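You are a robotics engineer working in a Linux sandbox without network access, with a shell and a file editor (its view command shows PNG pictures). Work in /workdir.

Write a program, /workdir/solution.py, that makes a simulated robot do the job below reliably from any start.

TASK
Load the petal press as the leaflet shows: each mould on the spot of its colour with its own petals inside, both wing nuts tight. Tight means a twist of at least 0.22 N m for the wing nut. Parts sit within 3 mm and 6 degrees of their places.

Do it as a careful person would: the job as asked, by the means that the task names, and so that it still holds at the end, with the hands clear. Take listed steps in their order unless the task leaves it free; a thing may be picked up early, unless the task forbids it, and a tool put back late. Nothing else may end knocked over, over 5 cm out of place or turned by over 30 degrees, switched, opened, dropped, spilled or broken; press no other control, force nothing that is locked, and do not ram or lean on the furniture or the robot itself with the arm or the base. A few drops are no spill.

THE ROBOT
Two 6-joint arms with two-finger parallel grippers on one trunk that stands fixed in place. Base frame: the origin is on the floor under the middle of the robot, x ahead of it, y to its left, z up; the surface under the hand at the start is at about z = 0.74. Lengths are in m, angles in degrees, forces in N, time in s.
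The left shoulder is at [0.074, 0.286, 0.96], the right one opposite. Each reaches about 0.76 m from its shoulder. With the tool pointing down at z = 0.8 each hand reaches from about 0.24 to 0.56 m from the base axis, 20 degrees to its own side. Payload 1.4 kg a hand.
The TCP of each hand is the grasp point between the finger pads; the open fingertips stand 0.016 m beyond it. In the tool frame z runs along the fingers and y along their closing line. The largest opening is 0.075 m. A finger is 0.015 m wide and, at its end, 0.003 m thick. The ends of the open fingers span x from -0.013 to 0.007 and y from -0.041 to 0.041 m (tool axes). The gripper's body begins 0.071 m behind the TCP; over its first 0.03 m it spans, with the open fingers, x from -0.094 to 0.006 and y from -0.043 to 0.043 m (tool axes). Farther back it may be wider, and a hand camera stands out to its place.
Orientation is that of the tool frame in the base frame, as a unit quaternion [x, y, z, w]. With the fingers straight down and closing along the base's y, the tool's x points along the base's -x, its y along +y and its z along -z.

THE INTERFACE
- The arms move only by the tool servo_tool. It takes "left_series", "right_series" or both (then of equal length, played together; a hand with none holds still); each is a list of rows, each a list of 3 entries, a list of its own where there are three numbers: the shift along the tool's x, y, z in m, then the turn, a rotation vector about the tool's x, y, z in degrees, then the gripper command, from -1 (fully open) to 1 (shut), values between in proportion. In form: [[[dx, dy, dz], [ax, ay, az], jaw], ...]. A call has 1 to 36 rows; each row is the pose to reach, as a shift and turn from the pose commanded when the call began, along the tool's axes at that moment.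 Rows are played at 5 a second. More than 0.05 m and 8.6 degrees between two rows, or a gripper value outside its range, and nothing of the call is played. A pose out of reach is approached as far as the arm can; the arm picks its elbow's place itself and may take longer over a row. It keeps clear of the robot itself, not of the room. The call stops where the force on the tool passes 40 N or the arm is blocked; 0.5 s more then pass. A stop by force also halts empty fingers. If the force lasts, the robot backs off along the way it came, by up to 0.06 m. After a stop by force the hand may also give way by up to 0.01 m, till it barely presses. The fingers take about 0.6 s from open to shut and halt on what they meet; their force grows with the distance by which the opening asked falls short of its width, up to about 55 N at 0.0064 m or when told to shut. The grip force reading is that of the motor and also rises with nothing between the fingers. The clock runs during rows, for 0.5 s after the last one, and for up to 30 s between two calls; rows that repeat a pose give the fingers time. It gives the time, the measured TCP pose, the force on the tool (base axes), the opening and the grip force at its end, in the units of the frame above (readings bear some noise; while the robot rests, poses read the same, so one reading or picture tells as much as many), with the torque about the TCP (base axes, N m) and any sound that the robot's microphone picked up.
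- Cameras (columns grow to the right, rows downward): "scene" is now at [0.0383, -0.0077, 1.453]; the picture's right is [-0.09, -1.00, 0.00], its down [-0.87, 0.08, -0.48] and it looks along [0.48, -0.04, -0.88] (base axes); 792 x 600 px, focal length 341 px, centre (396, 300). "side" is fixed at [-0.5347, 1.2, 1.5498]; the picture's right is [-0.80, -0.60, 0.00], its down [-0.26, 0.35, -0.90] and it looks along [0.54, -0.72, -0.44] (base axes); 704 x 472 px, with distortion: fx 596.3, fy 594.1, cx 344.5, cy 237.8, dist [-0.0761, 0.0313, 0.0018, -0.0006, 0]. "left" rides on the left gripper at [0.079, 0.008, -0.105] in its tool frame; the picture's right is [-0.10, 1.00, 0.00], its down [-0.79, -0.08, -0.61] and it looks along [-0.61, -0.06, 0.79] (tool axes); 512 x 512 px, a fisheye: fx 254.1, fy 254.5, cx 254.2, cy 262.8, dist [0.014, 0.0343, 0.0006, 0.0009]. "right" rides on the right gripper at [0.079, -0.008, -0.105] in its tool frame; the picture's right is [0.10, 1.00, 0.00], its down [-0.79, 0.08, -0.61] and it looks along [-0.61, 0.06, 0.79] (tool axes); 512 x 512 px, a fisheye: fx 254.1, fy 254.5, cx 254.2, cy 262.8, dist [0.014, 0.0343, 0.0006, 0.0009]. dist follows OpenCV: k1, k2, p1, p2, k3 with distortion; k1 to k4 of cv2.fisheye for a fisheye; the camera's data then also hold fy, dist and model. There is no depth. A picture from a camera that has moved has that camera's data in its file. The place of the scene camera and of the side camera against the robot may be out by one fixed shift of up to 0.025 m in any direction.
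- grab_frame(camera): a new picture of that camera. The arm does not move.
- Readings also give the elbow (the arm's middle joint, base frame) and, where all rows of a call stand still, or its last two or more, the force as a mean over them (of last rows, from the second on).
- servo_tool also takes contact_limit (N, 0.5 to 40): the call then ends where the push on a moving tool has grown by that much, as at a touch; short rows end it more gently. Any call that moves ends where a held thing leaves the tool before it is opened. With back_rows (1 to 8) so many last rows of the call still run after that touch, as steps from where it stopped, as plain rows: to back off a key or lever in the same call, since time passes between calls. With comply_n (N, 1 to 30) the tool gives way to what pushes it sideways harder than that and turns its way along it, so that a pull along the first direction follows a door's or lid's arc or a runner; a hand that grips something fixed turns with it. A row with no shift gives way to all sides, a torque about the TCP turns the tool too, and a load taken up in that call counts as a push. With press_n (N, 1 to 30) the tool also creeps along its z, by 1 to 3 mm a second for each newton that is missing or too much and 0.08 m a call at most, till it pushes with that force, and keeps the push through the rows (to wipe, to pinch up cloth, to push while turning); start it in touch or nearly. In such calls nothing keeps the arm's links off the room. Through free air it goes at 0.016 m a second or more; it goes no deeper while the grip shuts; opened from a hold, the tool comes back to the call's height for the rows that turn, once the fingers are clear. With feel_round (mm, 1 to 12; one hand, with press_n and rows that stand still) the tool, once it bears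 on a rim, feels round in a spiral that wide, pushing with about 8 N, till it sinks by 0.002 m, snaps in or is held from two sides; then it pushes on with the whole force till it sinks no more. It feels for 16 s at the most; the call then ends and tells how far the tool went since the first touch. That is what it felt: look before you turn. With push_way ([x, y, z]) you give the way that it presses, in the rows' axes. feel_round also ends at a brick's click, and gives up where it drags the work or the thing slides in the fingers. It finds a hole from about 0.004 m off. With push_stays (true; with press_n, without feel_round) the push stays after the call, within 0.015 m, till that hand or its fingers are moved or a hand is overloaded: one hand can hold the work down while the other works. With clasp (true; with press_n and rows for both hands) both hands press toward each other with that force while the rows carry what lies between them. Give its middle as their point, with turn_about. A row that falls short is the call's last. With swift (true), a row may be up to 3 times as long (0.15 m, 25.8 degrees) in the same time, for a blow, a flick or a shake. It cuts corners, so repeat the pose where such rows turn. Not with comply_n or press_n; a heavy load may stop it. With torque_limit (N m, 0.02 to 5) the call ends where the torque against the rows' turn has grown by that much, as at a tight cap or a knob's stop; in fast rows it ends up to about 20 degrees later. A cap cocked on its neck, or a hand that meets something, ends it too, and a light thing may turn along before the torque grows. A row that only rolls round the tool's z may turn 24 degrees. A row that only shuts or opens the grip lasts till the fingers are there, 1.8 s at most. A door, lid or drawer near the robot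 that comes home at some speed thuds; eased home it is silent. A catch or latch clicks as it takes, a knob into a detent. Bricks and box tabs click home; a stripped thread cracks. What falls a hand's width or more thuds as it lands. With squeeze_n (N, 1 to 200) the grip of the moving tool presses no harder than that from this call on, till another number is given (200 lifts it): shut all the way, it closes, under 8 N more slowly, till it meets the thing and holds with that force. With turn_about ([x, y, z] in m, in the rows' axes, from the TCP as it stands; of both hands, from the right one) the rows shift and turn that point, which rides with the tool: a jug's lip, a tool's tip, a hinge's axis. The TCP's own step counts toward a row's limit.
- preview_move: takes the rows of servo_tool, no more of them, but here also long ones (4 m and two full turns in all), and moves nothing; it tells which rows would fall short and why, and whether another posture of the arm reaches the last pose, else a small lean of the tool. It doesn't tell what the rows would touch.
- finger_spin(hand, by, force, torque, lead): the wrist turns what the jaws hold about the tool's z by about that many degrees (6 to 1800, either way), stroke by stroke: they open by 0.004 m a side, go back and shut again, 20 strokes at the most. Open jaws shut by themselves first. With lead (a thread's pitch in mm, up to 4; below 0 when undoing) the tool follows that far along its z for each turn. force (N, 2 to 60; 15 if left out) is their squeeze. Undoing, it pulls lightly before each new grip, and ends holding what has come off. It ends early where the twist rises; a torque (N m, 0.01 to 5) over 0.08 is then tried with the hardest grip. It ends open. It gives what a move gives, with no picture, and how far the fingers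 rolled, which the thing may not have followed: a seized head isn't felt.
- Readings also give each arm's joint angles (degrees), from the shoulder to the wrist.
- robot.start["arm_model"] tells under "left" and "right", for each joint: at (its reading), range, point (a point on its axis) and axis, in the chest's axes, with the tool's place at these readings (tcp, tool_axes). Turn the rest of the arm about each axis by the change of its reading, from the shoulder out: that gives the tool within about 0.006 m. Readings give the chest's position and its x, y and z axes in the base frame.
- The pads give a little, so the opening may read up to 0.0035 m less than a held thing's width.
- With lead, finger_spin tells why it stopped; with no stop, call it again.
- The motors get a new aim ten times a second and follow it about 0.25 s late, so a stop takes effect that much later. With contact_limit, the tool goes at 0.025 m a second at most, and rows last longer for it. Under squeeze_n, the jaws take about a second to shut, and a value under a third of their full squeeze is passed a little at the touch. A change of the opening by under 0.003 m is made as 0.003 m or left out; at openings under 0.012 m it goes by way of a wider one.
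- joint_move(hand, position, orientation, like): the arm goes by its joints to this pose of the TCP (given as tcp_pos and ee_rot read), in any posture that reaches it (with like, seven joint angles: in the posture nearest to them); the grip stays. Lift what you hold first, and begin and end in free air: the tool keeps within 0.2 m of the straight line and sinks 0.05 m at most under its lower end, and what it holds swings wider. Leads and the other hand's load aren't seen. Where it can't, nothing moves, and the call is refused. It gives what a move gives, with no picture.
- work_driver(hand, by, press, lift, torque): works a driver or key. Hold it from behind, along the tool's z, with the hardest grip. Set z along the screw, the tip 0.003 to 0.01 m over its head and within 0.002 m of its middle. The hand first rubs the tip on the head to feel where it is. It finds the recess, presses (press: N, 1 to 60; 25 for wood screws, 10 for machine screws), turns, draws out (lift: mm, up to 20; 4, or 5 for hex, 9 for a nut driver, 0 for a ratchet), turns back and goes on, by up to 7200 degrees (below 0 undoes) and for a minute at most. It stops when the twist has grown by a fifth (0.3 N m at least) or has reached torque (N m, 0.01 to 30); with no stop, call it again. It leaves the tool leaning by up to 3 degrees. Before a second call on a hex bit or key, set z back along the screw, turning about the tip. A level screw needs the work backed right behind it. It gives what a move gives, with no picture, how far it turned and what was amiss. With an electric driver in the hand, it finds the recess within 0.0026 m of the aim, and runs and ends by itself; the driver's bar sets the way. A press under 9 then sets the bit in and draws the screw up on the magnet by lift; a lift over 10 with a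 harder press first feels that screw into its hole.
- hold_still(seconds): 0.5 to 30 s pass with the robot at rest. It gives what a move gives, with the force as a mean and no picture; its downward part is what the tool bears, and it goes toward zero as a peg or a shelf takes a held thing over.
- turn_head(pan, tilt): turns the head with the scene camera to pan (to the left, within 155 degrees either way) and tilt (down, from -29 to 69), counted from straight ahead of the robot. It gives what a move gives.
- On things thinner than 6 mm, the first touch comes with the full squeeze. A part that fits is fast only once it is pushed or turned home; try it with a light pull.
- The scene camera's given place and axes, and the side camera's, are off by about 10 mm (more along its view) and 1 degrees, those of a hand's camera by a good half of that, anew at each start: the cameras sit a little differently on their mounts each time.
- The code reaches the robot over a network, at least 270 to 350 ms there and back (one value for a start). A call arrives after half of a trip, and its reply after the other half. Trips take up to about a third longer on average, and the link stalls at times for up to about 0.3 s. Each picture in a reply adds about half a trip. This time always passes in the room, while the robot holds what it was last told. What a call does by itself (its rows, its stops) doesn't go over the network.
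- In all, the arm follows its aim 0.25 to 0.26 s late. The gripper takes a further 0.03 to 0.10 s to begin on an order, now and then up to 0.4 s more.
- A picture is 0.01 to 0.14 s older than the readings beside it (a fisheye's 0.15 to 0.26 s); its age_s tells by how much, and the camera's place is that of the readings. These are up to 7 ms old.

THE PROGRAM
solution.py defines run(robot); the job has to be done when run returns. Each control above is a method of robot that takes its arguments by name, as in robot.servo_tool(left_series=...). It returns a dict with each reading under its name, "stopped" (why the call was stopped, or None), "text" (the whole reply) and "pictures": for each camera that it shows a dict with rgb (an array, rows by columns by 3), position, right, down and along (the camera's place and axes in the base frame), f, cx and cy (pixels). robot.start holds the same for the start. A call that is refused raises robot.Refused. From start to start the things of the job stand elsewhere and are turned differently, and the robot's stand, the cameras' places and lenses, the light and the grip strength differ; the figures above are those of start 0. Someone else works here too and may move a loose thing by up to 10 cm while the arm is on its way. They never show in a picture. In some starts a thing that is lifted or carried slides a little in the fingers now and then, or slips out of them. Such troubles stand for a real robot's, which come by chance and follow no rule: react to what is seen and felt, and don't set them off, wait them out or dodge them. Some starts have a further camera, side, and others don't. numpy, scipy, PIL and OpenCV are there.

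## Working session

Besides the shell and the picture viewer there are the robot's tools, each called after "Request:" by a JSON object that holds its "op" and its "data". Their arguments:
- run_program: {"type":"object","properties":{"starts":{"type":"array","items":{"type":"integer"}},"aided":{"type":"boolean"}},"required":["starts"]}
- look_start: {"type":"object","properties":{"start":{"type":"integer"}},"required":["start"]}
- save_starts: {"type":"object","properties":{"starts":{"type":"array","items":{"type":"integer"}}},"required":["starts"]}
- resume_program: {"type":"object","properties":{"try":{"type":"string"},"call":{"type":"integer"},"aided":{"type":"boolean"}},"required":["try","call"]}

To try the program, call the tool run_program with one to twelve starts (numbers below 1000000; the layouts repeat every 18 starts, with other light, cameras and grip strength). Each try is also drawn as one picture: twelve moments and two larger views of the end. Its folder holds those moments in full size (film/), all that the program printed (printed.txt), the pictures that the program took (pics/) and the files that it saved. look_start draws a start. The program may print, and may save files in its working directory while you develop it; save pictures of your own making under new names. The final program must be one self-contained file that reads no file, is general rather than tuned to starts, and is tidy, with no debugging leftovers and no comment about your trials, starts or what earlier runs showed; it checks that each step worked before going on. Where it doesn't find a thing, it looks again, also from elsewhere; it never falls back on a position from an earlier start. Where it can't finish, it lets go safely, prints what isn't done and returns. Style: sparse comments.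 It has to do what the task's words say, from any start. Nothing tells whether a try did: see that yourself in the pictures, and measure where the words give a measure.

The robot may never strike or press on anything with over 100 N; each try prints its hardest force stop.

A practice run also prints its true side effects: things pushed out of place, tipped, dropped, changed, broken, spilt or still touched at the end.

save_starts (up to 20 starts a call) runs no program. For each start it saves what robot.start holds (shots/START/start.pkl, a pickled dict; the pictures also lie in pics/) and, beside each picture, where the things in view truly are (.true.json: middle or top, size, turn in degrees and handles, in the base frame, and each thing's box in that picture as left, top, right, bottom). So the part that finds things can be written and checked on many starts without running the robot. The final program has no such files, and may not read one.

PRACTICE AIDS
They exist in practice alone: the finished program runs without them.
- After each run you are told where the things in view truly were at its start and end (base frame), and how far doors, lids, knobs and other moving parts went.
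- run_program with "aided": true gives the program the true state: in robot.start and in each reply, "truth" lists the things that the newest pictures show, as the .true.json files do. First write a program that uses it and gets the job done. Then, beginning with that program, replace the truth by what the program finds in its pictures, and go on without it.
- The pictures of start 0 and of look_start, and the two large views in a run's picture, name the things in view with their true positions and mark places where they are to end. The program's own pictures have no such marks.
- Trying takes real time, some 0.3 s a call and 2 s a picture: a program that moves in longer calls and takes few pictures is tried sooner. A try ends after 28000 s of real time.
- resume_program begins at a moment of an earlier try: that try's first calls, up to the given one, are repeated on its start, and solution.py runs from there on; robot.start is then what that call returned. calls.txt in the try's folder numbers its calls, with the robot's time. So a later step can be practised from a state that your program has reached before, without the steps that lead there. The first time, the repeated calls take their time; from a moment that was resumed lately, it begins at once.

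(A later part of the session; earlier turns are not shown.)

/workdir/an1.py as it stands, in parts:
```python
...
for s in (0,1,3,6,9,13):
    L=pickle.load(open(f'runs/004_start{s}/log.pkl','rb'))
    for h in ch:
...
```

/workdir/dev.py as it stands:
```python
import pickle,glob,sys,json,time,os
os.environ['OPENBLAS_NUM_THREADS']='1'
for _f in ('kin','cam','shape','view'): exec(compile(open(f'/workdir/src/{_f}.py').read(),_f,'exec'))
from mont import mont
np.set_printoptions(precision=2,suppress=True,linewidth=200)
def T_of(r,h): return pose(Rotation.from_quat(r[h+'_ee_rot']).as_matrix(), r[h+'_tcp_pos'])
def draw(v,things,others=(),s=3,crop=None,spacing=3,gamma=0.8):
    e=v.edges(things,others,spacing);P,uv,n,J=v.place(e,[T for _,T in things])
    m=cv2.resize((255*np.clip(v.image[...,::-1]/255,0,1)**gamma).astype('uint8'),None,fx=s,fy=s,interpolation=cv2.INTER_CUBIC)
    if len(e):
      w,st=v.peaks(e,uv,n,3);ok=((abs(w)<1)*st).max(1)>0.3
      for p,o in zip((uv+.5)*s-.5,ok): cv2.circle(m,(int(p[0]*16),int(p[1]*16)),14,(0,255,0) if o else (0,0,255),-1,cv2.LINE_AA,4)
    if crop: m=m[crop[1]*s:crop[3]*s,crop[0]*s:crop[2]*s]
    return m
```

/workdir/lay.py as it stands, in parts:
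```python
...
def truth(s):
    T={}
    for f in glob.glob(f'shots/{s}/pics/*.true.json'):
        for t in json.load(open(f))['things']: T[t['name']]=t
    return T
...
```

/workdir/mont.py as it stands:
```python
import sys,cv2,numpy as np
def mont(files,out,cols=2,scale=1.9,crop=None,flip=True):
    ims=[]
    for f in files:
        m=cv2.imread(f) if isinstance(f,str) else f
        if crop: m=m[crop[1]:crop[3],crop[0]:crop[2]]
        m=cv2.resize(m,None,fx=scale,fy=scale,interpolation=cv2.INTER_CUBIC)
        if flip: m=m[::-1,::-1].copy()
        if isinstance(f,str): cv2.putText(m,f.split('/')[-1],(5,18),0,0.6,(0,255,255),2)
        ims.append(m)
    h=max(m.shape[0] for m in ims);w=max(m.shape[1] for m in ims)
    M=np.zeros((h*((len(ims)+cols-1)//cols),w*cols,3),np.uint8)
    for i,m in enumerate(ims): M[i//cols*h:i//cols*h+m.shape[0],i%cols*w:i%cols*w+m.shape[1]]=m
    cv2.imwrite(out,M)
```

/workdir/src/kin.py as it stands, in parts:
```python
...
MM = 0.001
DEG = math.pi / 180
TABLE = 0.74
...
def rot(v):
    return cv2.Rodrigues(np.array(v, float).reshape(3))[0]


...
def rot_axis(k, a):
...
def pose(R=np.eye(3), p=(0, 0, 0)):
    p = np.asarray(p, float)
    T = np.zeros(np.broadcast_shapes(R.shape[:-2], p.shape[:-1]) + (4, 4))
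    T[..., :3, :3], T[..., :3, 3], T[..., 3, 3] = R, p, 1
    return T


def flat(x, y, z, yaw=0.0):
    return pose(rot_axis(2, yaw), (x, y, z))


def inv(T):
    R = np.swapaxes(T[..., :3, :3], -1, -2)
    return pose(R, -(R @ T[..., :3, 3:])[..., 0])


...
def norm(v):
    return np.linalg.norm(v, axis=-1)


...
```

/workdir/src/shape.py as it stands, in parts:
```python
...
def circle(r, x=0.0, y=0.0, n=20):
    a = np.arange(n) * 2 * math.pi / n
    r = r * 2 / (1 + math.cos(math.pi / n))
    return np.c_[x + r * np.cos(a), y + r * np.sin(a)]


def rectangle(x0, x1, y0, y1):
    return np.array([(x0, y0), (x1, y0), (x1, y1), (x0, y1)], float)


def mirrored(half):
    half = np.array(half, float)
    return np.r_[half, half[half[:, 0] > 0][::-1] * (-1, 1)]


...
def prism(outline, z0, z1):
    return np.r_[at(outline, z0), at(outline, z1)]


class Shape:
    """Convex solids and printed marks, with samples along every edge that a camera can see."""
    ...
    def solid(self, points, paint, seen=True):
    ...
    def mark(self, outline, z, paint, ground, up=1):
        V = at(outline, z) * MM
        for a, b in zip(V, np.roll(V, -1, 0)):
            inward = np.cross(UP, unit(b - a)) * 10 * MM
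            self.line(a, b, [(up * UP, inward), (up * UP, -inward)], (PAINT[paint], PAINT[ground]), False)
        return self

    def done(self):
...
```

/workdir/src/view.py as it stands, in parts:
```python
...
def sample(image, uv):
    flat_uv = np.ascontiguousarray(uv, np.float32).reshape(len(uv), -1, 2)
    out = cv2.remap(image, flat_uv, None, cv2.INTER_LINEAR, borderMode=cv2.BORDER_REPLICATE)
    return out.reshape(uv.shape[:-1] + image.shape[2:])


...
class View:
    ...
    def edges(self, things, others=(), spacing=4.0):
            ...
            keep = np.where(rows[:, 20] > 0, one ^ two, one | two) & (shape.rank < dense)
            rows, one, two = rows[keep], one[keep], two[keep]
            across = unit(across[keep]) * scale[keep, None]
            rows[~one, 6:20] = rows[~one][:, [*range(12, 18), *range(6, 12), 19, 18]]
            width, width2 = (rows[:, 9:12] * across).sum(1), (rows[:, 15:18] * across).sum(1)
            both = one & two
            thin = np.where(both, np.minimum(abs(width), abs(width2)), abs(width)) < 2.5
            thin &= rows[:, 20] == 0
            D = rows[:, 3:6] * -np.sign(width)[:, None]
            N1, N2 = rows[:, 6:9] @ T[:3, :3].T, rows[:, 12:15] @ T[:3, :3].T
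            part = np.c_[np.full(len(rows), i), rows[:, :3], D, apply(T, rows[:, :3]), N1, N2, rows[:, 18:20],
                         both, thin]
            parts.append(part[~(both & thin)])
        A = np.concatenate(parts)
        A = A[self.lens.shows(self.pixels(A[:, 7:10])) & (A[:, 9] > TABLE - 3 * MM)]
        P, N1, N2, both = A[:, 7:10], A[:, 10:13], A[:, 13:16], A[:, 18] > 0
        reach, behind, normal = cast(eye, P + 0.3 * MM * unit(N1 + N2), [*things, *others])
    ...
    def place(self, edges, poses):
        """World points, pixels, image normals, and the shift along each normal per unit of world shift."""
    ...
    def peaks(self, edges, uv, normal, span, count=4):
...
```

```bash
cd /workdir; cat >> src/view.py <<'E'

    def contrast(self, edges, uv, normal, gap=1.8):
        """How well each sample fits at pixels uv (trials x samples x 2), from 0 to 1."""
        step = sample(self.image, uv + gap * normal) - sample(self.image, uv - gap * normal)
        r = np.einsum("hnc,nc->hn", step, edges.match)
        r[:, edges.shiny] = norm(step[:, edges.shiny]) / 70
        return np.clip(r, 0, 0.8) / 0.8

    def sweep(self, edges, poses, about, trials):
        """Mean fit for each small trial twist of the things about a point."""
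        P, uv, normal, J = self.place(edges, poses)
        G = np.concatenate([J, np.cross((P - about)[:, None], J)], 2).astype(np.float32)
        moved = uv.astype(np.float32) + (trials.astype(np.float32) @ G.reshape(-1, 6).T).reshape(len(trials), -1, 2)
        return self.contrast(edges, moved, normal.astype(np.float32)) @ edges.weight / edges.weight.sum()

    def fit(self, edges, model, links, info, x, windows=(3, 2, 1.4, 1, 0.8, 0.7)):
        """Robust edge fit. model(x) gives the camera's and the things' poses, links their twists per unit of x."""
        for stage in (windows[:3], windows[3:]):
            self.pose, poses = model(x)
            P, uv, normal, J = self.place(edges, poses)
            where, strength = self.peaks(edges, uv, normal, 2 * stage[0] + 1)
            g = np.einsum("ni,nij->nj", normal, J)
            G = np.c_[g, np.cross(P - self.pose[:3, 3], g)]
            groups = []
            for i in np.unique(edges.owner):
                B = links[i + 1].copy()
                B[:3] += np.cross(B[3:].T, self.pose[:3, 3] - poses[i][:3, 3]).T
                groups.append((edges.owner == i, B - links[0]))
            moved = np.zeros(len(edges))
            for window in stage:
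                like = strength * np.exp(-0.5 * ((where - moved[:, None]) / window) ** 2)
                total = like.sum(1) + 1e-9
                target = (like * where).sum(1) / total
                w = edges.weight * total / (total + 0.25) / max(window, 0.8) ** 2
                H, b = info.copy(), -info @ x
                for m, B in groups:
                    GW = G[m].T * w[m]
                    H += B.T @ (GW @ G[m]) @ B
                    b += B.T @ (GW @ target[m])
                step = np.linalg.solve(H, b)
                for m, B in groups:
                    moved[m] = G[m] @ (B @ step)
            x = x + step
        self.pose = model(x)[0]
        return x, H, (strength * (abs(where - moved[:, None]) < 1.0)).max(1) > 0.35


def grid(*axes):
    return np.stack(np.meshgrid(*axes, indexing="ij"), -1).reshape(-1, len(axes))


def span(limit, step):
    n = int(math.ceil(limit / step - 0.3))
    return np.arange(-n, n + 1) * step
E
cat >> dev.py <<'E'
from scipy.spatial import cKDTree
def dshape(build,p,h=0.02):
    s0=build(p);D=[]
    for k in range(len(p)):
        q=np.array(p,float);q[k]+=h;s=build(q)
        key=lambda r:np.c_[r[:,:3],0.01*(r[:,6:9]+r[:,12:15])]
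        j=cKDTree(key(s.rows)).query(key(s0.rows))[1];d=s.rows[j,:3]-s0.rows[:,:3];t=s.rows[j,3:6]
        d-=t*(d*t).sum(1)[:,None];d[norm(d)>h*MM*80]=0;D.append(d/h)
    return s0,cKDTree(s0.rows[:,:3]),np.stack(D,-1)
def linear(v,e,poses,win=0.8):
    P,uv,n,J=v.place(e,poses);wh,st=v.peaks(e,uv,n,2*win+1.5)
    like=st*np.exp(-.5*(wh/win)**2);tot=like.sum(1)+1e-9
    return P,np.einsum('ni,nij->nj',n,J),(like*wh).sum(1)/tot,e.weight*tot/(tot+.25),uv,n
E
cat > an5.py <<'E'
from dev import *
def finger(p,s):
    t0,t1,d1,t2,sl,gp,t3=p;zt=16
    lv=lambda d,y0,y1:[(x,s*y,zt-d) for x in(6,-6-sl*d) for y in(y0,y1)]
    sh=Shape().solid(lv(0,0,t0)+lv(d1,0,t1),'black').solid(lv(d1,0,t1)+lv(60,0,t2),'black').solid(lv(60,0,t2)+lv(85,0,30),'black',False).done()
    r=sh.rows;k=((r[:,0]>.0059)&((abs(r[:,1])>.0005))&(r[:,2]>(zt-58)*MM))|((r[:,0]<-.0059)&(abs(r[:,1])<.0002)&(r[:,2]>(zt-40)*MM))
    sh.rows=r[k];sh.rank=sh.rank[k]*(r[k,2]<.0159);return sh
p=np.array([1.8,5.5,22,21,.9,0,0])
G=[]
for s in (0,1,3,6,9,13):
    L=[e for e in pickle.load(open(f'runs/004_start{s}/log.pkl','rb')) if e['kind']=='pic']
    for h in('left','right'):
        V=[(View(e['pic']),T_of(e['r'],h),e['r'][h+'_width']) for e in L if e['h']==h][:11]
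        G.append([inv(V[0][1])@V[0][0].pose,np.zeros(6),V])
def th(F,v,C,x,w):
    T=v.pose@inv(pose(rot(x[3:])@C[:3,:3],C[:3,3]+x[:3]));return [(f,T@pose(p=(0,s*w/2,0))) for f,s in zip(F,(1,-1))],T
F=[finger(p,1),finger(p,-1)]
tr=grid(span(.014,.0012),span(.012,.0012),span(.016,.0016),[0],[0],[0])
for g in G:
    sc=0
    for v,_,w in g[2][:2]:
        t,T=th(F,v,g[0],g[1],w);e=v.edges(t);t2=tr.copy();t2[:,:3]=-tr[:,:3]@T[:3,:3].T
        sc=sc+v.sweep(e,[b for a,b in t],T[:3,3],t2)
    g[1]=tr[sc.argmax()].copy()
for win in(2,1.5,1,1,.7,.7):
    DS=[dshape(lambda q:finger(q,s),p,0.005) for s in(1,-1)];F=[d[0] for d in DS];n=len(p)+1;N=n+6*len(G)
    H=np.diag(np.r_[np.ones(n)*.1,np.tile([1/.005**2]*3+[1/(.5*DEG)**2]*3,len(G))]);b=-H@np.r_[np.zeros(n),np.concatenate([g[1] for g in G])];H[4,4]=1e6;rs=[]
    for k,g in enumerate(G):
        for v,_,w in g[2]:
            t,T=th(F,v,g[0],g[1],w);e=v.edges(t,spacing=3);P,gr,r,W,uv,nn=linear(v,e,[b for a,b in t],win);R=T[:3,:3]
            A=np.zeros((len(e),N));A[:,n+6*k:n+6*k+6]=-np.c_[gr@R,np.cross(P-v.pose[:3,3],gr)@R]
            for i in(0,1):
                m=e.owner==i;A[m,:n-1]=np.einsum('ni,nik->nk',gr[m]@R,DS[i][2][DS[i][1].query(e.P[m])[1]])
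            A[:,n-1]=1
            H+=A.T*W@A;b+=A.T*W@r;rs.append(np.c_[r,W])
    d=np.linalg.solve(H,b);p+=d[:n-1];rs=np.concatenate(rs)
    for k,g in enumerate(G): g[1]+=d[n+6*k:n+6*k+6]
    print(p,d[n-1],np.sqrt((rs[:,0]**2*rs[:,1]).sum()/rs[:,1].sum()),rs[:,1].mean())
print(np.array([np.r_[g[1][:3]/MM,g[1][3:]/DEG,(g[0][:3,3]+g[1][:3])/MM] for g in G]))
pickle.dump([pose(rot(g[1][3:])@g[0][:3,:3],g[0][:3,3]+g[1][:3]) for g in G],open('mounts.pkl','wb'))
g=G[9];mont([draw(v,th(F,v,g[0],g[1],w)[0],s=2,crop=(70,210,440,460),gamma=.6) for v,_,w in g[2][:2]],'a.png',2,1,flip=False)
E
python an5.py
```

```text
[ 2.1   5.48 21.75 21.07  0.9   0.    0.  ] 0.07015176977688348 2.129976338339855 0.07524350105769365
[ 2.24  5.03 20.95 20.95  0.9   0.    0.  ] -0.0891873475333578 1.617834878916979 0.0602639020555759
[ 2.29  4.85 20.67 20.92  0.9   0.    0.  ] -0.18197608425584874 1.1343880526598875 0.04263217820980851
[ 2.25  4.65 20.36 20.96  0.9   0.    0.  ] -0.23873455239198196 1.117656294850471 0.04322285594446167
[ 2.24  4.62 20.27 21.05  0.9   0.    0.  ] -0.1913698948116872 0.7990079170629664 0.032311352671008056
[ 2.25  4.49 19.89 21.15  0.9   0.    0.  ] -0.23007521540643927 0.7833042382384499 0.032311523171407563
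[[   1.94    9.87   -7.55   -0.25   -0.14   -0.16   79.7    17.07 -111.5 ]
 [   3.34   -9.34   14.      0.46    0.02    0.29   82.77  -16.07  -92.04]
 [ -11.49   11.97   -5.81    0.33   -0.18   -0.23   69.01   20.95 -110.26]
 [ -14.17   11.05    0.69    0.33   -0.09   -0.16   63.96    3.34 -105.11]
 [ -10.22   10.33  -10.57   -0.29   -0.65   -0.49   70.14   17.16 -115.42]
 [ -11.86   -6.28  -12.19   -0.21   -0.24    0.11   67.53  -14.14 -118.18]
 [  -9.7    -8.33  -12.59    0.4    -0.11    0.36   70.09   -0.81 -116.8 ]
 [ -15.66  -10.57    4.79    0.64   -0.21   -0.3    62.41  -19.2  -100.65]
 [ -12.3    -8.15  -10.87    0.36   -0.46    0.01   66.18   -2.27 -115.73]
 [  12.51   12.03   -3.95    0.17    0.02   -0.77   91.45    3.59 -109.7 ]
 [ -11.7    11.01   17.53   -0.12   -0.08    0.01   68.67   18.92  -87.36]
 [   0.14   12.32   17.88    0.36    0.45    0.11   79.21    4.24  -88.13]]
```

View /workdir/a.png

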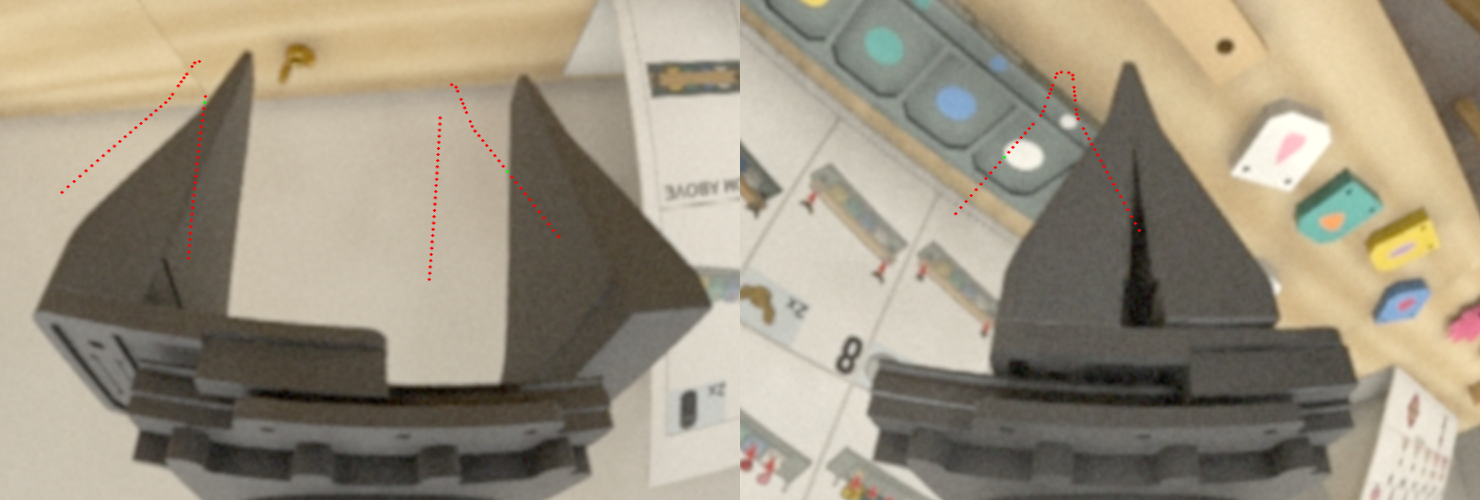

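```bash
cd /workdir; sed -i 's/D = rows\[:, 3:6\] \* -np.sign(width)/D = rows[:, 3:6] * np.sign(width)/' src/view.py; sed -i 's/p=np.array(\[1.8,5.5,22,21,.9,0,0\])/p=np.array([1.8,6.3,28,17,.9,0,0])/' an5.py; python an5.py
```

```text
[ 1.89  6.6  29.43 18.35  0.9   0.    0.  ] -0.3583307569297113 1.4242297283022818 0.643441108652954
[ 1.91  6.63 28.78 18.73  0.89  0.    0.  ] -0.23114845522212493 0.7416184565042602 0.6979751094574865
[ 1.93  6.58 28.49 18.85  0.89  0.    0.  ] -0.16104297110588012 0.6210763324930434 0.6744767011718686
[ 1.95  6.58 28.48 18.86  0.88  0.    0.  ] -0.17162856063477325 0.5981779047799195 0.6788346508192883
[ 1.83  6.46 27.94 19.11  0.88  0.    0.  ] 0.049916672871028155 0.5338893574368827 0.6373750019251052
[ 1.81  6.46 27.88 19.18  0.88  0.    0.  ] 0.038601416433761485 0.5113144558353029 0.6429169217509634
[[  -6.07   -5.69   -3.24    0.03    1.67    0.02   71.68    1.51 -107.19]
 [   1.56   -3.69   -3.35   -0.19    1.87    0.52   80.99  -10.42 -109.39]
 [  -9.9    -4.71   -3.52    0.15    1.62   -0.32   70.6     4.27 -107.97]
 [  -3.      0.09    3.2     0.3     1.14    0.06   75.13   -7.61 -102.6 ]
 [  -6.69    5.61   -0.38   -0.53    1.7    -0.78   73.66   12.44 -105.22]
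 [   1.78    4.28   -6.2     0.31    2.53    0.18   81.17   -3.58 -112.19]
 [  -0.63    1.56  -12.09    0.15    1.89   -0.37   79.16    9.08 -116.3 ]
 [  -7.86    3.85    4.99    0.39    1.52   -0.2    70.21   -4.78 -100.46]
 [  -4.43    0.72    8.65    0.01    1.56   -0.43   74.04    6.6   -96.21]
 [  -3.98   -3.09    3.7     0.46    2.15    0.45   74.97  -11.53 -102.05]
 [ -10.38   -1.6     1.76   -0.5     2.28    0.2    69.99    6.3  -103.14]
 [  -7.     -4.39    3.72   -0.4     1.85   -0.81   72.07  -12.47 -102.29]]
```

View /workdir/a.png

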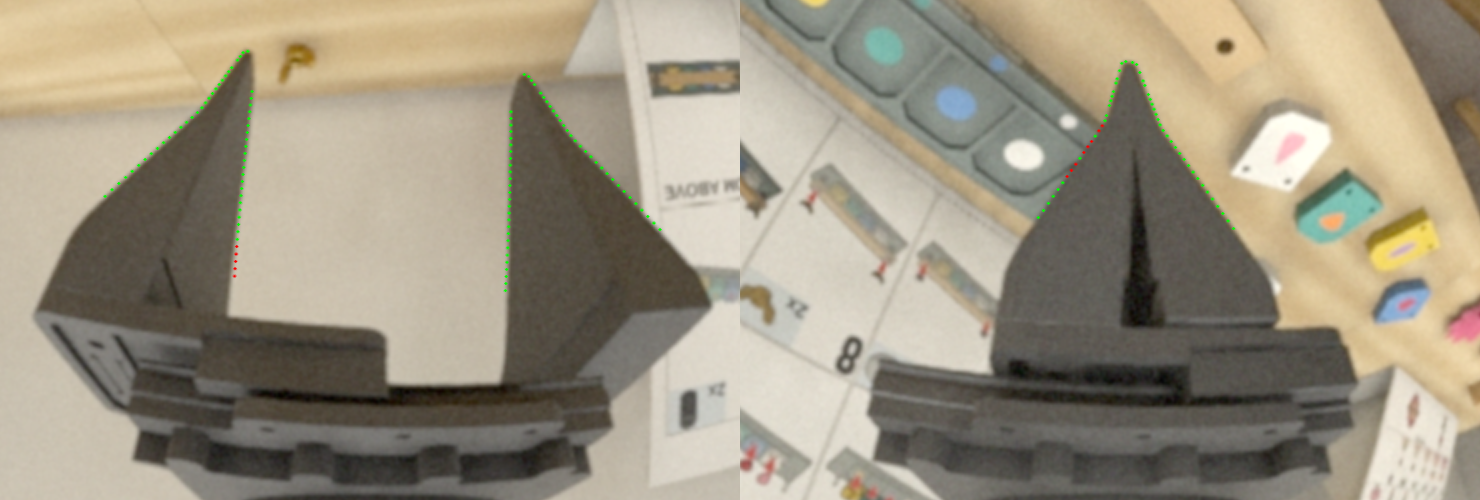

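```bash
cd /workdir; python - <<'E'
s=open('an5.py').read()
a=s.index('def finger');b=s.index('G=[]')
s=s[:a]+'''def finger(p,s):
    t0,t1,d1,t2,sl,g0,g1,g2,w=p;zt=16
    lv=lambda d,y0,y1:[(x,s*y,zt-d) for x in(6,6-w-sl*d) for y in(y0,y1)]
    sh=Shape().solid(lv(0,g0,t0)+lv(d1,g1,t1),'black').solid(lv(d1,g1,t1)+lv(60,g2,t2),'black').solid(lv(60,g2,t2)+lv(85,0,30),'black',False).done()
    r=sh.rows;inner=(r[:,7]*s<-.9)|(r[:,13]*s<-.9);front=r[:,0]>.0059
    k=(front&~inner&(r[:,2]>(zt-52)*MM))|(~front&inner&(r[:,2]>(zt-40)*MM))
    sh.rows=r[k];sh.rank=sh.rank[k]*(r[k,2]<.0159);return sh
p=np.array([1.8,6.3,28,19,.9,0,.2,1.5,12])
'''+s[b:]
s=s.replace("(.5*DEG)","(.15*DEG)").replace("for win in(2,1.5,1,1,.7,.7)","for win in(2,1.5,1,1,1,1,1)").replace("A[:,n-1]=1","A[:,n-1]=0")
open('an5.py','w').write(s)
E
python an5.py
```

```text
[ 1.51  6.48 26.89 20.28  0.9  -0.51  0.54  3.   13.76] 0.0 1.0980482106941138 0.6770503957700936
[ 1.56  6.48 26.85 20.37  0.9  -0.52  0.66  2.8  13.97] 0.0 0.4838627247901861 0.6979941135103892
[ 1.56  6.48 26.84 20.38  0.9  -0.53  0.65  2.8  13.93] 0.0 0.43924248580635666 0.6840664804176806
[ 1.56  6.48 26.84 20.38  0.9  -0.53  0.65  2.81 13.91] 0.0 0.438521601529667 0.6840070998738041
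[ 1.56  6.48 26.84 20.38  0.9  -0.53  0.65  2.81 13.91] 0.0 0.43877278266199965 0.6841055743528468
[ 1.56  6.48 26.83 20.38  0.9  -0.53  0.65  2.81 13.9 ] 0.0 0.4386598355195173 0.6842126004684851
[ 1.56  6.48 26.83 20.38  0.9  -0.53  0.65  2.81 13.9 ] 0.0 0.4388555773602171 0.6839422038247728
[[  -3.54   -5.69   -0.33    0.05    0.11   -0.01   74.21    1.51 -104.27]
 [   4.53   -3.85   -0.06   -0.25    0.12    0.5    83.95  -10.59 -106.11]
 [  -7.36   -4.64   -0.74    0.16    0.08   -0.28   73.15    4.35 -105.2 ]
 [  -0.79   -0.02    5.97    0.2    -0.27    0.09   77.34   -7.72  -99.82]
 [  -4.15    5.95    2.54   -0.37    0.13   -0.77   76.2    12.78 -102.31]
 [   5.28    4.08   -2.47    0.26    0.49    0.13   84.67   -3.78 -108.46]
 [   2.45    1.64   -9.      0.22    0.21   -0.4    82.24    9.16 -113.21]
 [  -5.65    3.85    7.79    0.37    0.05   -0.17   72.41   -4.78  -97.65]
 [  -2.15    0.8    11.54    0.06   -0.01   -0.43   76.32    6.68  -93.32]
 [  -1.26   -3.32    7.15    0.32    0.34    0.44   77.68  -11.76  -98.59]
 [  -7.61   -1.59    4.91   -0.41    0.48    0.11   72.76    6.32  -99.98]
 [  -4.36   -3.92    6.68   -0.34    0.19   -0.54   74.71  -12.    -99.33]]
```

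```bash
cd /workdir; cat > off.py <<'E'
from dev import *
def finger(s,m=0):
    lv=lambda d,y0,y1:[(x,s*y,16-d+(m if d==0 else 0)) for x in(6+m,-7.9-.9*d-m) for y in(y0-m,y1+m)]
    return Shape().solid(lv(0,-.5,1.56)+lv(26.8,.65,6.5),'black',0).solid(lv(26.8,.65,6.5)+lv(85,2,34),'black',0).done()
FM=[finger(1,1),finger(-1,1)]
PALM=Shape().solid(prism(rectangle(-94,10,-55,55),-110,-60),'black',0).solid(prism(circle(36,-44,0,12),-230,-100),'black',0).done()
def grip(T,w): return [(f,T@pose(p=(0,s*w/2,0))) for f,s in zip(FM,(1,-1))]+[(PALM,T)]
COL=['white','blue','teal','yellow']
def base(p):
    h,rs,rd,yd,xs,r,hr,px,py,ch,ox,oy,top,L,W=p
    s=Shape().solid(prism(rectangle(-L,L,-W,W),0,h),'slate')
    for k,c in enumerate(COL):
        x=50*k-75;s.mark(circle(rs,x,0,32),h,c,'slate').mark(circle(rd,x,yd),h,c,'slate')
        for g in(1,-1): s.solid(prism([(x+g*px,py),(x+g*(px-ch),py),(x+g*px,py-ch)],h,hr),'slate')
        if k<3: s.solid(prism(rectangle(x+px,x+50-px,-py,py),h,hr),'slate')
    for g in(1,-1):
        s.solid(prism(rectangle(g*(75+px),g*ox,-py,py),h,hr),'slate').solid(prism(rectangle(-ox,ox,g*py,g*oy),h,hr),'slate')
        s.solid(prism(circle(r,g*xs,0,16),h,top),'steel')
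    return s.done()
def outl(w,l,c): return mirrored([(w,-l),(w,l-c),(w-c,l)])
def lid(p,c):
    w,l,ch,h,hx,hy,r=p
    return Shape().solid(prism(outl(w,l,ch),0,h),c).mark(circle(r,hx,hy,12),h,'hole',c).mark(circle(r,-hx,hy,12),h,'hole',c).done()
def lower(p,c):
    w,l,ch,h,hx,hy,r,rt,zt=p
    s=Shape().solid(prism(outl(w,l,ch),0,h),c)
    for g in(1,-1): s.solid(np.r_[prism(circle(r,g*hx,hy,12),h,zt-2)],'steel').solid(np.r_[at(circle(r,g*hx,hy,12),zt-2),at(circle(rt,g*hx,hy,12),zt)],'steel')
    return s.done()
def bar(p):
    l,w,h,x,r=p
    return Shape().solid(prism(rectangle(-l,l,-w,w),0,h),'beech').mark(circle(r,x),h,'hole','beech').mark(circle(r,-x),h,'hole','beech').done()
def sleeve(p): return Shape().solid(prism(circle(p[0]),0,p[1]),'black').mark(circle(p[2]),p[1],'hole','black').done()
def washer(p): return Shape().solid(prism(circle(p[0]),0,p[1]),'steel').mark(circle(p[2]),p[1],'hole','steel').done()
PAR=dict(base=[12,11.2,4.5,-37,125,3.8,15,23,28,9,102,32,84,145,42.5],lid=[22,27,9,14,16,-20,2.5],lower=[22,27,9,16,16,-20,1.9,1.2,27],bar=[142,16,14,125,4.7],sleeve=[9,34,4.8],washer=[12,6,4.8])
if os.path.exists('par.pkl'): PAR.update(pickle.load(open('par.pkl','rb')))
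def kind(n):
    c=n.split()[0]
    if 'base' in n: return 'base',base
    if 'lid' in n: return 'lid',lambda p:lid(p,c)
    if 'lower' in n: return 'lower',lambda p:lower(p,c)
    for k,f in(('bar',bar),('sleeve',sleeve),('washer',washer)):
        if k in n: return k,f
    return None,None
from lay import truth
def load(s,i):
    mounts=pickle.load(open('mounts.pkl','rb'))
    L=[e for e in pickle.load(open(f'runs/004_start{s}/log.pkl','rb')) if e['kind']=='pic' and e['h']!='scene'][:-4]
    for e in L: e['C']=mounts[2*i+(e['h']=='right')]
    return L
STARTS=(0,1,3,6,9,13)
E
cat > an6.py <<'E'
from off import *
SH={n:kind(n)[1](PAR[kind(n)[0]]) for n in truth(0) if kind(n)[0]}
res={}
for i,s in enumerate(STARTS):
    tr=truth(s);names=[n for n in SH if n in tr];th=[(SH[n],flat(*tr[n]['centre'][:2],TABLE,tr[n]['yaw']*DEG)) for n in names];poses=[T for _,T in th]
    out=[];sup=[];t0=time.time()
    for e in load(s,i):
        v=View(e['pic']);h=e['h'];v.pose=T_of(e['r'],h)@e['C'];w=e['r'][h+'_width']
        for lim,st in((6,.85),(1,.5)):
            ed=v.edges(th,grip(v.pose@inv(e['C']),w),spacing=14);ed=ed[(ed.inner!=ed.outer)&~ed.shiny]
            if lim==6:
                t=grid([0],[0],[0],*[span(lim*DEG,st*DEG)]*2,span(lim*DEG,1.2*DEG))
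            else: t=grid([0],[0],span(.012,.003),*[span(1.5*DEG,st*DEG)]*2,span(lim*DEG,DEG))
            x=t[v.sweep(ed,poses,v.pose[:3,3],t).argmax()];v.pose=pose(rot(-x[3:])@v.pose[:3,:3],v.pose[:3,3]-x[:3])
        for win in((6,5,4,3,2.5,2),(3,2,1.4,1,.8,.7)):
            ed=v.edges(th,grip(v.pose@inv(e['C']),w));C=v.pose
            x,H,ok=v.fit(ed,lambda x:(pose(rot(x[3:])@C[:3,:3],C[:3,3]+x[:3]),poses),[np.eye(6)]+[np.zeros((6,6))]*len(th),np.diag([1e4]*3+[400]*3),np.zeros(6),win)
        out.append((v.pose,ok.mean()));sup.append(ok.mean())
    print(s,np.array(sup),(time.time()-t0)/len(sup))
    res[s]=dict(cams=out,names=names,poses=poses)
pickle.dump(res,open('res.pkl','wb'))
cv2.imwrite('a.png',draw(v,th,grip(v.pose@inv(e['C']),w),crop=(0,0,512,330)))
E
python an6.py
```

```text
0 [0.79 0.85 0.85 0.84 0.81 0.83 0.58 0.71 0.74 0.72 0.81 0.61 0.72 0.91 0.78 0.74 0.8  0.83 0.8  0.85 0.87 0.86 0.7  0.76 0.78 0.78 0.77 0.77 0.76 0.76 0.77] 0.08047218476572345
1 [0.83 0.82 0.78 0.73 0.72 0.8  0.85 0.92 0.76 0.85 0.91 0.82 0.74 0.76 0.82 0.78 0.8  0.83 0.94 0.83 0.72 0.75 0.7  0.86 0.87 0.88 0.86 0.86 0.86 0.84 0.86] 0.058344810239730344
3 [0.79 0.69 0.85 0.85 0.72 0.77 0.77 0.75 0.86 0.74 0.79 0.74 0.46 0.73 0.77 0.79 0.89 0.77 0.78 0.63 0.87 0.73 0.7  0.82 0.82 0.82 0.82 0.82 0.82 0.82 0.81] 0.07354566358750866
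6 [0.81 0.8  0.79 0.84 0.78 0.85 0.83 0.85 0.78 0.85 0.81 0.8  0.95 0.79 0.83 0.84 0.86 0.85 0.91 0.88 0.82 0.87 0.85 0.84 0.86 0.86 0.85 0.85 0.83 0.83 0.85] 0.05926139123978153
9 [0.82 0.8  0.71 0.73 0.79 0.67 0.7  0.83 0.77 0.78 0.78 0.65 0.79 0.68 0.75 0.88 0.81 0.73 0.63 0.79 0.81 0.74 0.85 0.62 0.6  0.61 0.63 0.62 0.64 0.65 0.65] 0.051374458497570406
13 [0.81 0.85 0.84 0.88 0.9  0.74 0.73 0.74 0.75 0.81 0.86 0.8  0.69 0.63 0.76 0.8  0.89 0.77 0.75 0.75 0.88 0.8  0.85 0.7  0.61 0.6  0.74 0.63 0.76 0.74 0.61] 0.050438988593316844
```

View /workdir/a.png

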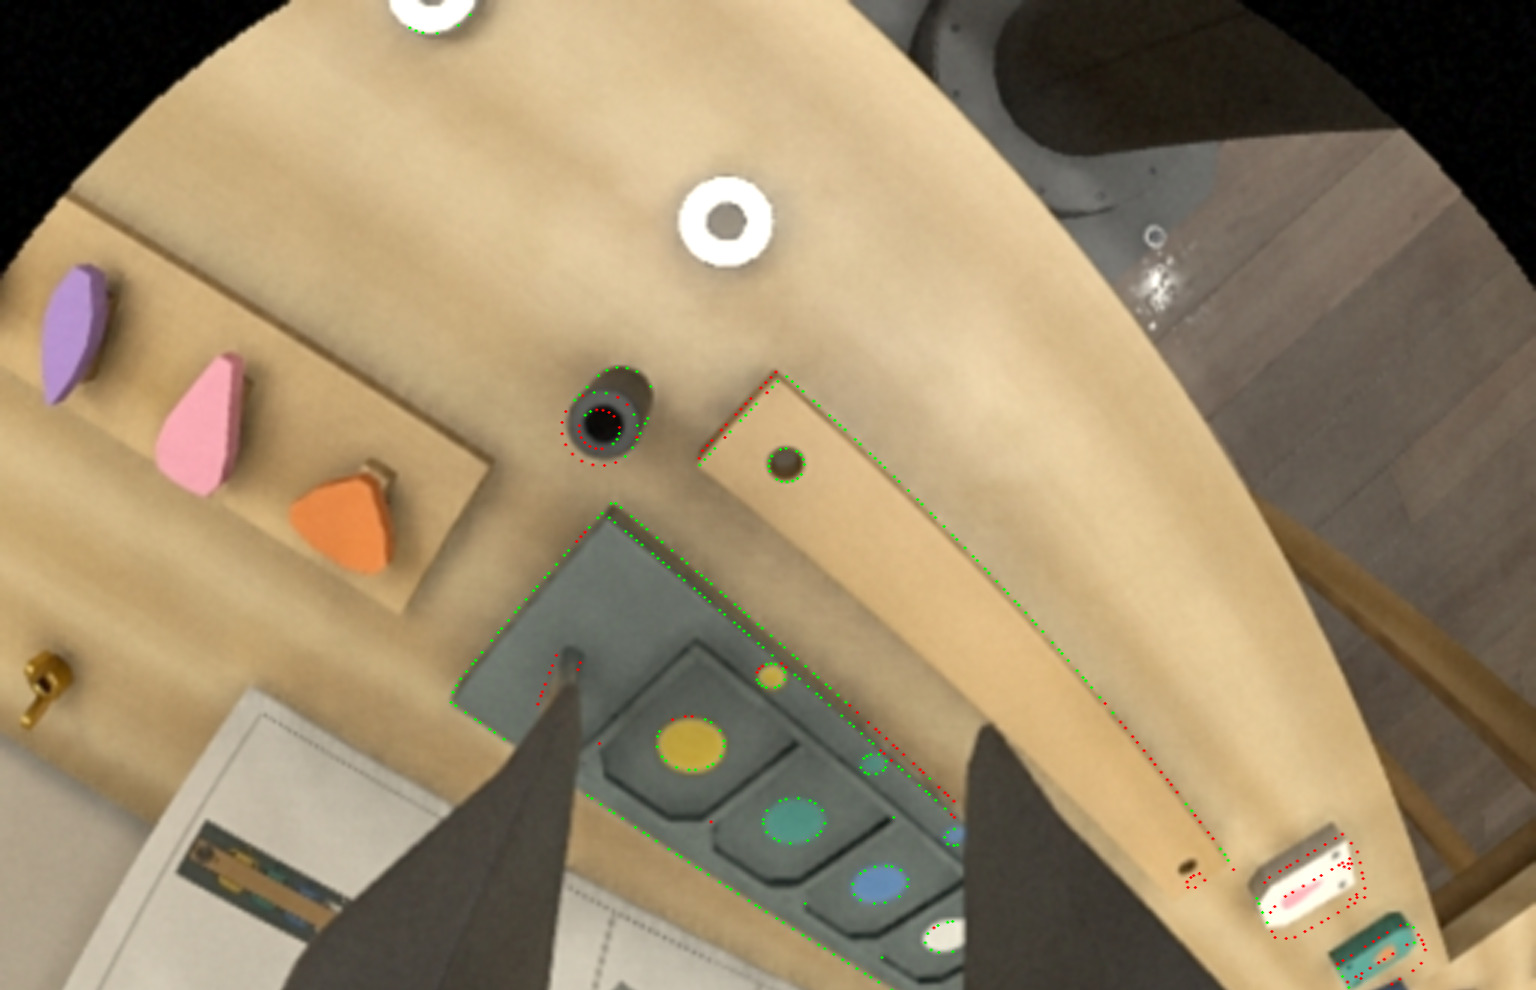

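```bash
cd /workdir; cat > an7.py <<'E'
from off import *
res=pickle.load(open('res.pkl','rb'));PAR={k:np.array(v,float) for k,v in PAR.items()}
off={};n=0
for k in PAR: off[k]=n;n+=len(PAR[k])
VV={s:[(View(e['pic']),e) for e in load(s,i)][:25] for i,s in enumerate(STARTS)}
for s in VV:
    for (v,e),c in zip(VV[s],res[s]['cams']): v.pose=c[0];v.image=v.image.astype('f2');e['pic']=None
LP={s:np.zeros(12) for s in VV}
for win in eval(sys.argv[1]):
    DS={nm:dshape(kind(nm)[1],PAR[kind(nm)[0]]) for nm in res[0]['names']}
    HG=np.eye(n)*1.;bG=np.zeros(n);keep={};rs=[]
    for s in VV:
        names,poses=res[s]['names'],res[s]['poses'];th=[(DS[a][0],T) for a,T in zip(names,poses)]
        o=n+12;c=o+3*len(names);N=c+6*len(VV[s])
        H=np.diag(np.r_[np.zeros(n),np.ones(12)*float(sys.argv[2]),np.tile([1e6,1e6,1e3],len(names)),np.ones(N-c)*100]);b=np.zeros(N);sup=[]
        H[n+5,n+5]=H[n+11,n+11]=1
        for k,(v,e) in enumerate(VV[s]):
            im=v.image;v.image=im.astype('f4')
            ed=v.edges(th,grip(v.pose@inv(e['C']),e['r'][e['h']+'_width']),spacing=3);P,g,r,W,uv,nn=linear(v,ed,poses,win);v.image=im
            A=np.zeros((len(ed),N));A[:,c+6*k:c+6*k+6]=-np.c_[g,np.cross(P-v.pose[:3,3],g)]
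            j=n+6*(e['h']=='right');xy=(uv-v.lens.c)/v.lens.f
            lum=COLOURS.sum(1);sg=np.sign(lum[ed.inner]-lum[ed.outer])*~ed.shiny
            A[:,j:j+6]=np.c_[nn,nn*xy,(nn*xy).sum(1)*(xy**2).sum(1),sg]
            for i,nm in enumerate(names):
                m=ed.owner==i
                if not m.any(): continue
                A[m,o+3*i:o+3*i+3]=np.c_[g[m,:2],np.cross(P[m]-poses[i][:3,3],g[m])[:,2]];kk=kind(nm)[0]
                A[m,off[kk]:off[kk]+len(PAR[kk])]=np.einsum('ni,nik->nk',g[m]@poses[i][:3,:3],DS[nm][2][DS[nm][1].query(ed.P[m])[1]])
            H+=A.T*W@A;b+=A.T*W@r;rs.append(np.c_[r,W]);sup.append(W.sum()/ed.weight.sum())
        Hi=np.linalg.inv(H[n:,n:]);HG+=H[:n,:n]-H[:n,n:]@Hi@H[n:,:n];bG+=b[:n]-H[:n,n:]@Hi@b[n:];keep[s]=(Hi,H[n:,:n],b[n:],sup)
    for k,js in(('base',(12,13)),('bar',(0,2)),('lid',(3,)),('sleeve',(1,)),('washer',(1,))):
        for j in js: HG[off[k]+j,off[k]+j]+=1e7
    dG=np.linalg.solve(HG,bG)
    for k in PAR: PAR[k]+=dG[off[k]:off[k]+len(PAR[k])]
    for s in VV:
        Hi,Hc,b,sup=keep[s];d=Hi@(b-Hc@dG);LP[s]+=d[:12];LP[s][[5,11]]=d[[5,11]];m=len(res[s]['names'])
        for i in range(m):
            x=d[12+3*i:15+3*i];T=res[s]['poses'][i];res[s]['poses'][i]=pose(rot_axis(2,x[2])@T[:3,:3],T[:3,3]+[x[0],x[1],0])
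        for k,(v,e) in enumerate(VV[s]):
            x=d[12+3*m+6*k:][:6];v.pose=pose(rot(x[3:])@v.pose[:3,:3],v.pose[:3,3]+x[:3]);l=d[6*(e['h']=='right'):]
            v.lens.c=v.lens.c+l[:2];v.lens.f=v.lens.f+l[2:4];v.lens.k=v.lens.k+[l[4]/254,0,0,0]
        res[s]['cams']=[(v.pose,q) for (v,e),q in zip(VV[s],sup)];res[s]['lens']=[v.lens.__dict__ for v,e in VV[s]]
    rs=np.concatenate(rs);print(win,np.sqrt((rs[:,0]**2*rs[:,1]).sum()/rs[:,1].sum()),rs[:,1].mean())
for k in PAR: print(k,PAR[k])
for s in VV: print(s,LP[s],np.sort(keep[s][3])[:4])
pickle.dump(res,open('res.pkl','wb'));pickle.dump(PAR,open('par.pkl','wb'))
E
time python an7.py "(4,4,3,3,2,2,1.5,1.5,1,1,1,.8,.8)" 1
```

```text
4 1.0660292817446722 0.5483722922605544
4 0.7880313139827697 0.5533447976673989
3 0.6079297874574888 0.5458385052940031
3 0.5994380287070445 0.5477733895666865
2 0.5313163586347799 0.5352126210043779
2 0.5049618507194696 0.5388607072900512
1.5 0.4646715656019549 0.5319691769074729
1.5 0.45111259991035485 0.5320339809712438
1 0.42864374080955536 0.5167842351904908
1 0.43072360470775994 0.5163811097322573
1 0.41517142557072617 0.5160222429459633
0.8 0.3957749549392305 0.5050446734232983
0.8 0.39548738122333527 0.5050815079243743
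base [ 15.35  10.85   4.   -37.09 124.45   3.36  20.42  22.88  30.39  11.01 101.5   27.84  84.   145.    41.99]
lid [ 22.11  27.1    9.16  14.    15.52 -19.54   2.4 ]
lower [ 22.11  27.14   9.16  15.5   15.5  -19.56   2.    -0.7   26.17]
bar [142.    16.08  14.   124.41   4.84]
sleeve [ 8.89 34.    4.86]
washer [11.47  6.    4.9 ]
0 [-0.32 -0.28 -1.38 -3.17  0.55  0.2   1.1   0.82 -0.96 -2.16  1.17  0.17] [0.65 0.66 0.67 0.68]
1 [ 0.37  0.39 -1.86 -3.72  0.87  0.17 -0.3  -0.53 -0.88 -1.98  0.59  0.19] [0.64 0.64 0.68 0.68]
3 [-1.32 -0.71 -2.06 -3.51  0.4   0.14  2.44  1.16 -1.91 -3.92  1.77  0.21] [0.47 0.57 0.64 0.66]
6 [-0.75  1.06 -1.42 -3.24  0.61  0.17  1.3   0.89 -1.25 -2.67  1.45  0.13] [0.67 0.68 0.68 0.69]
9 [-0.23 -0.13 -0.98 -1.58  0.2   0.14  1.17  0.26 -1.21 -2.05  0.88  0.24] [0.63 0.63 0.63 0.64]
13 [-0.88  0.29 -0.12 -0.64  0.05  0.15 -0.69  0.24 -2.32 -3.56  0.71  0.13] [0.69 0.69 0.69 0.7 ]
real	1m33.947s
user	1m32.909s
sys	0m0.958s
```

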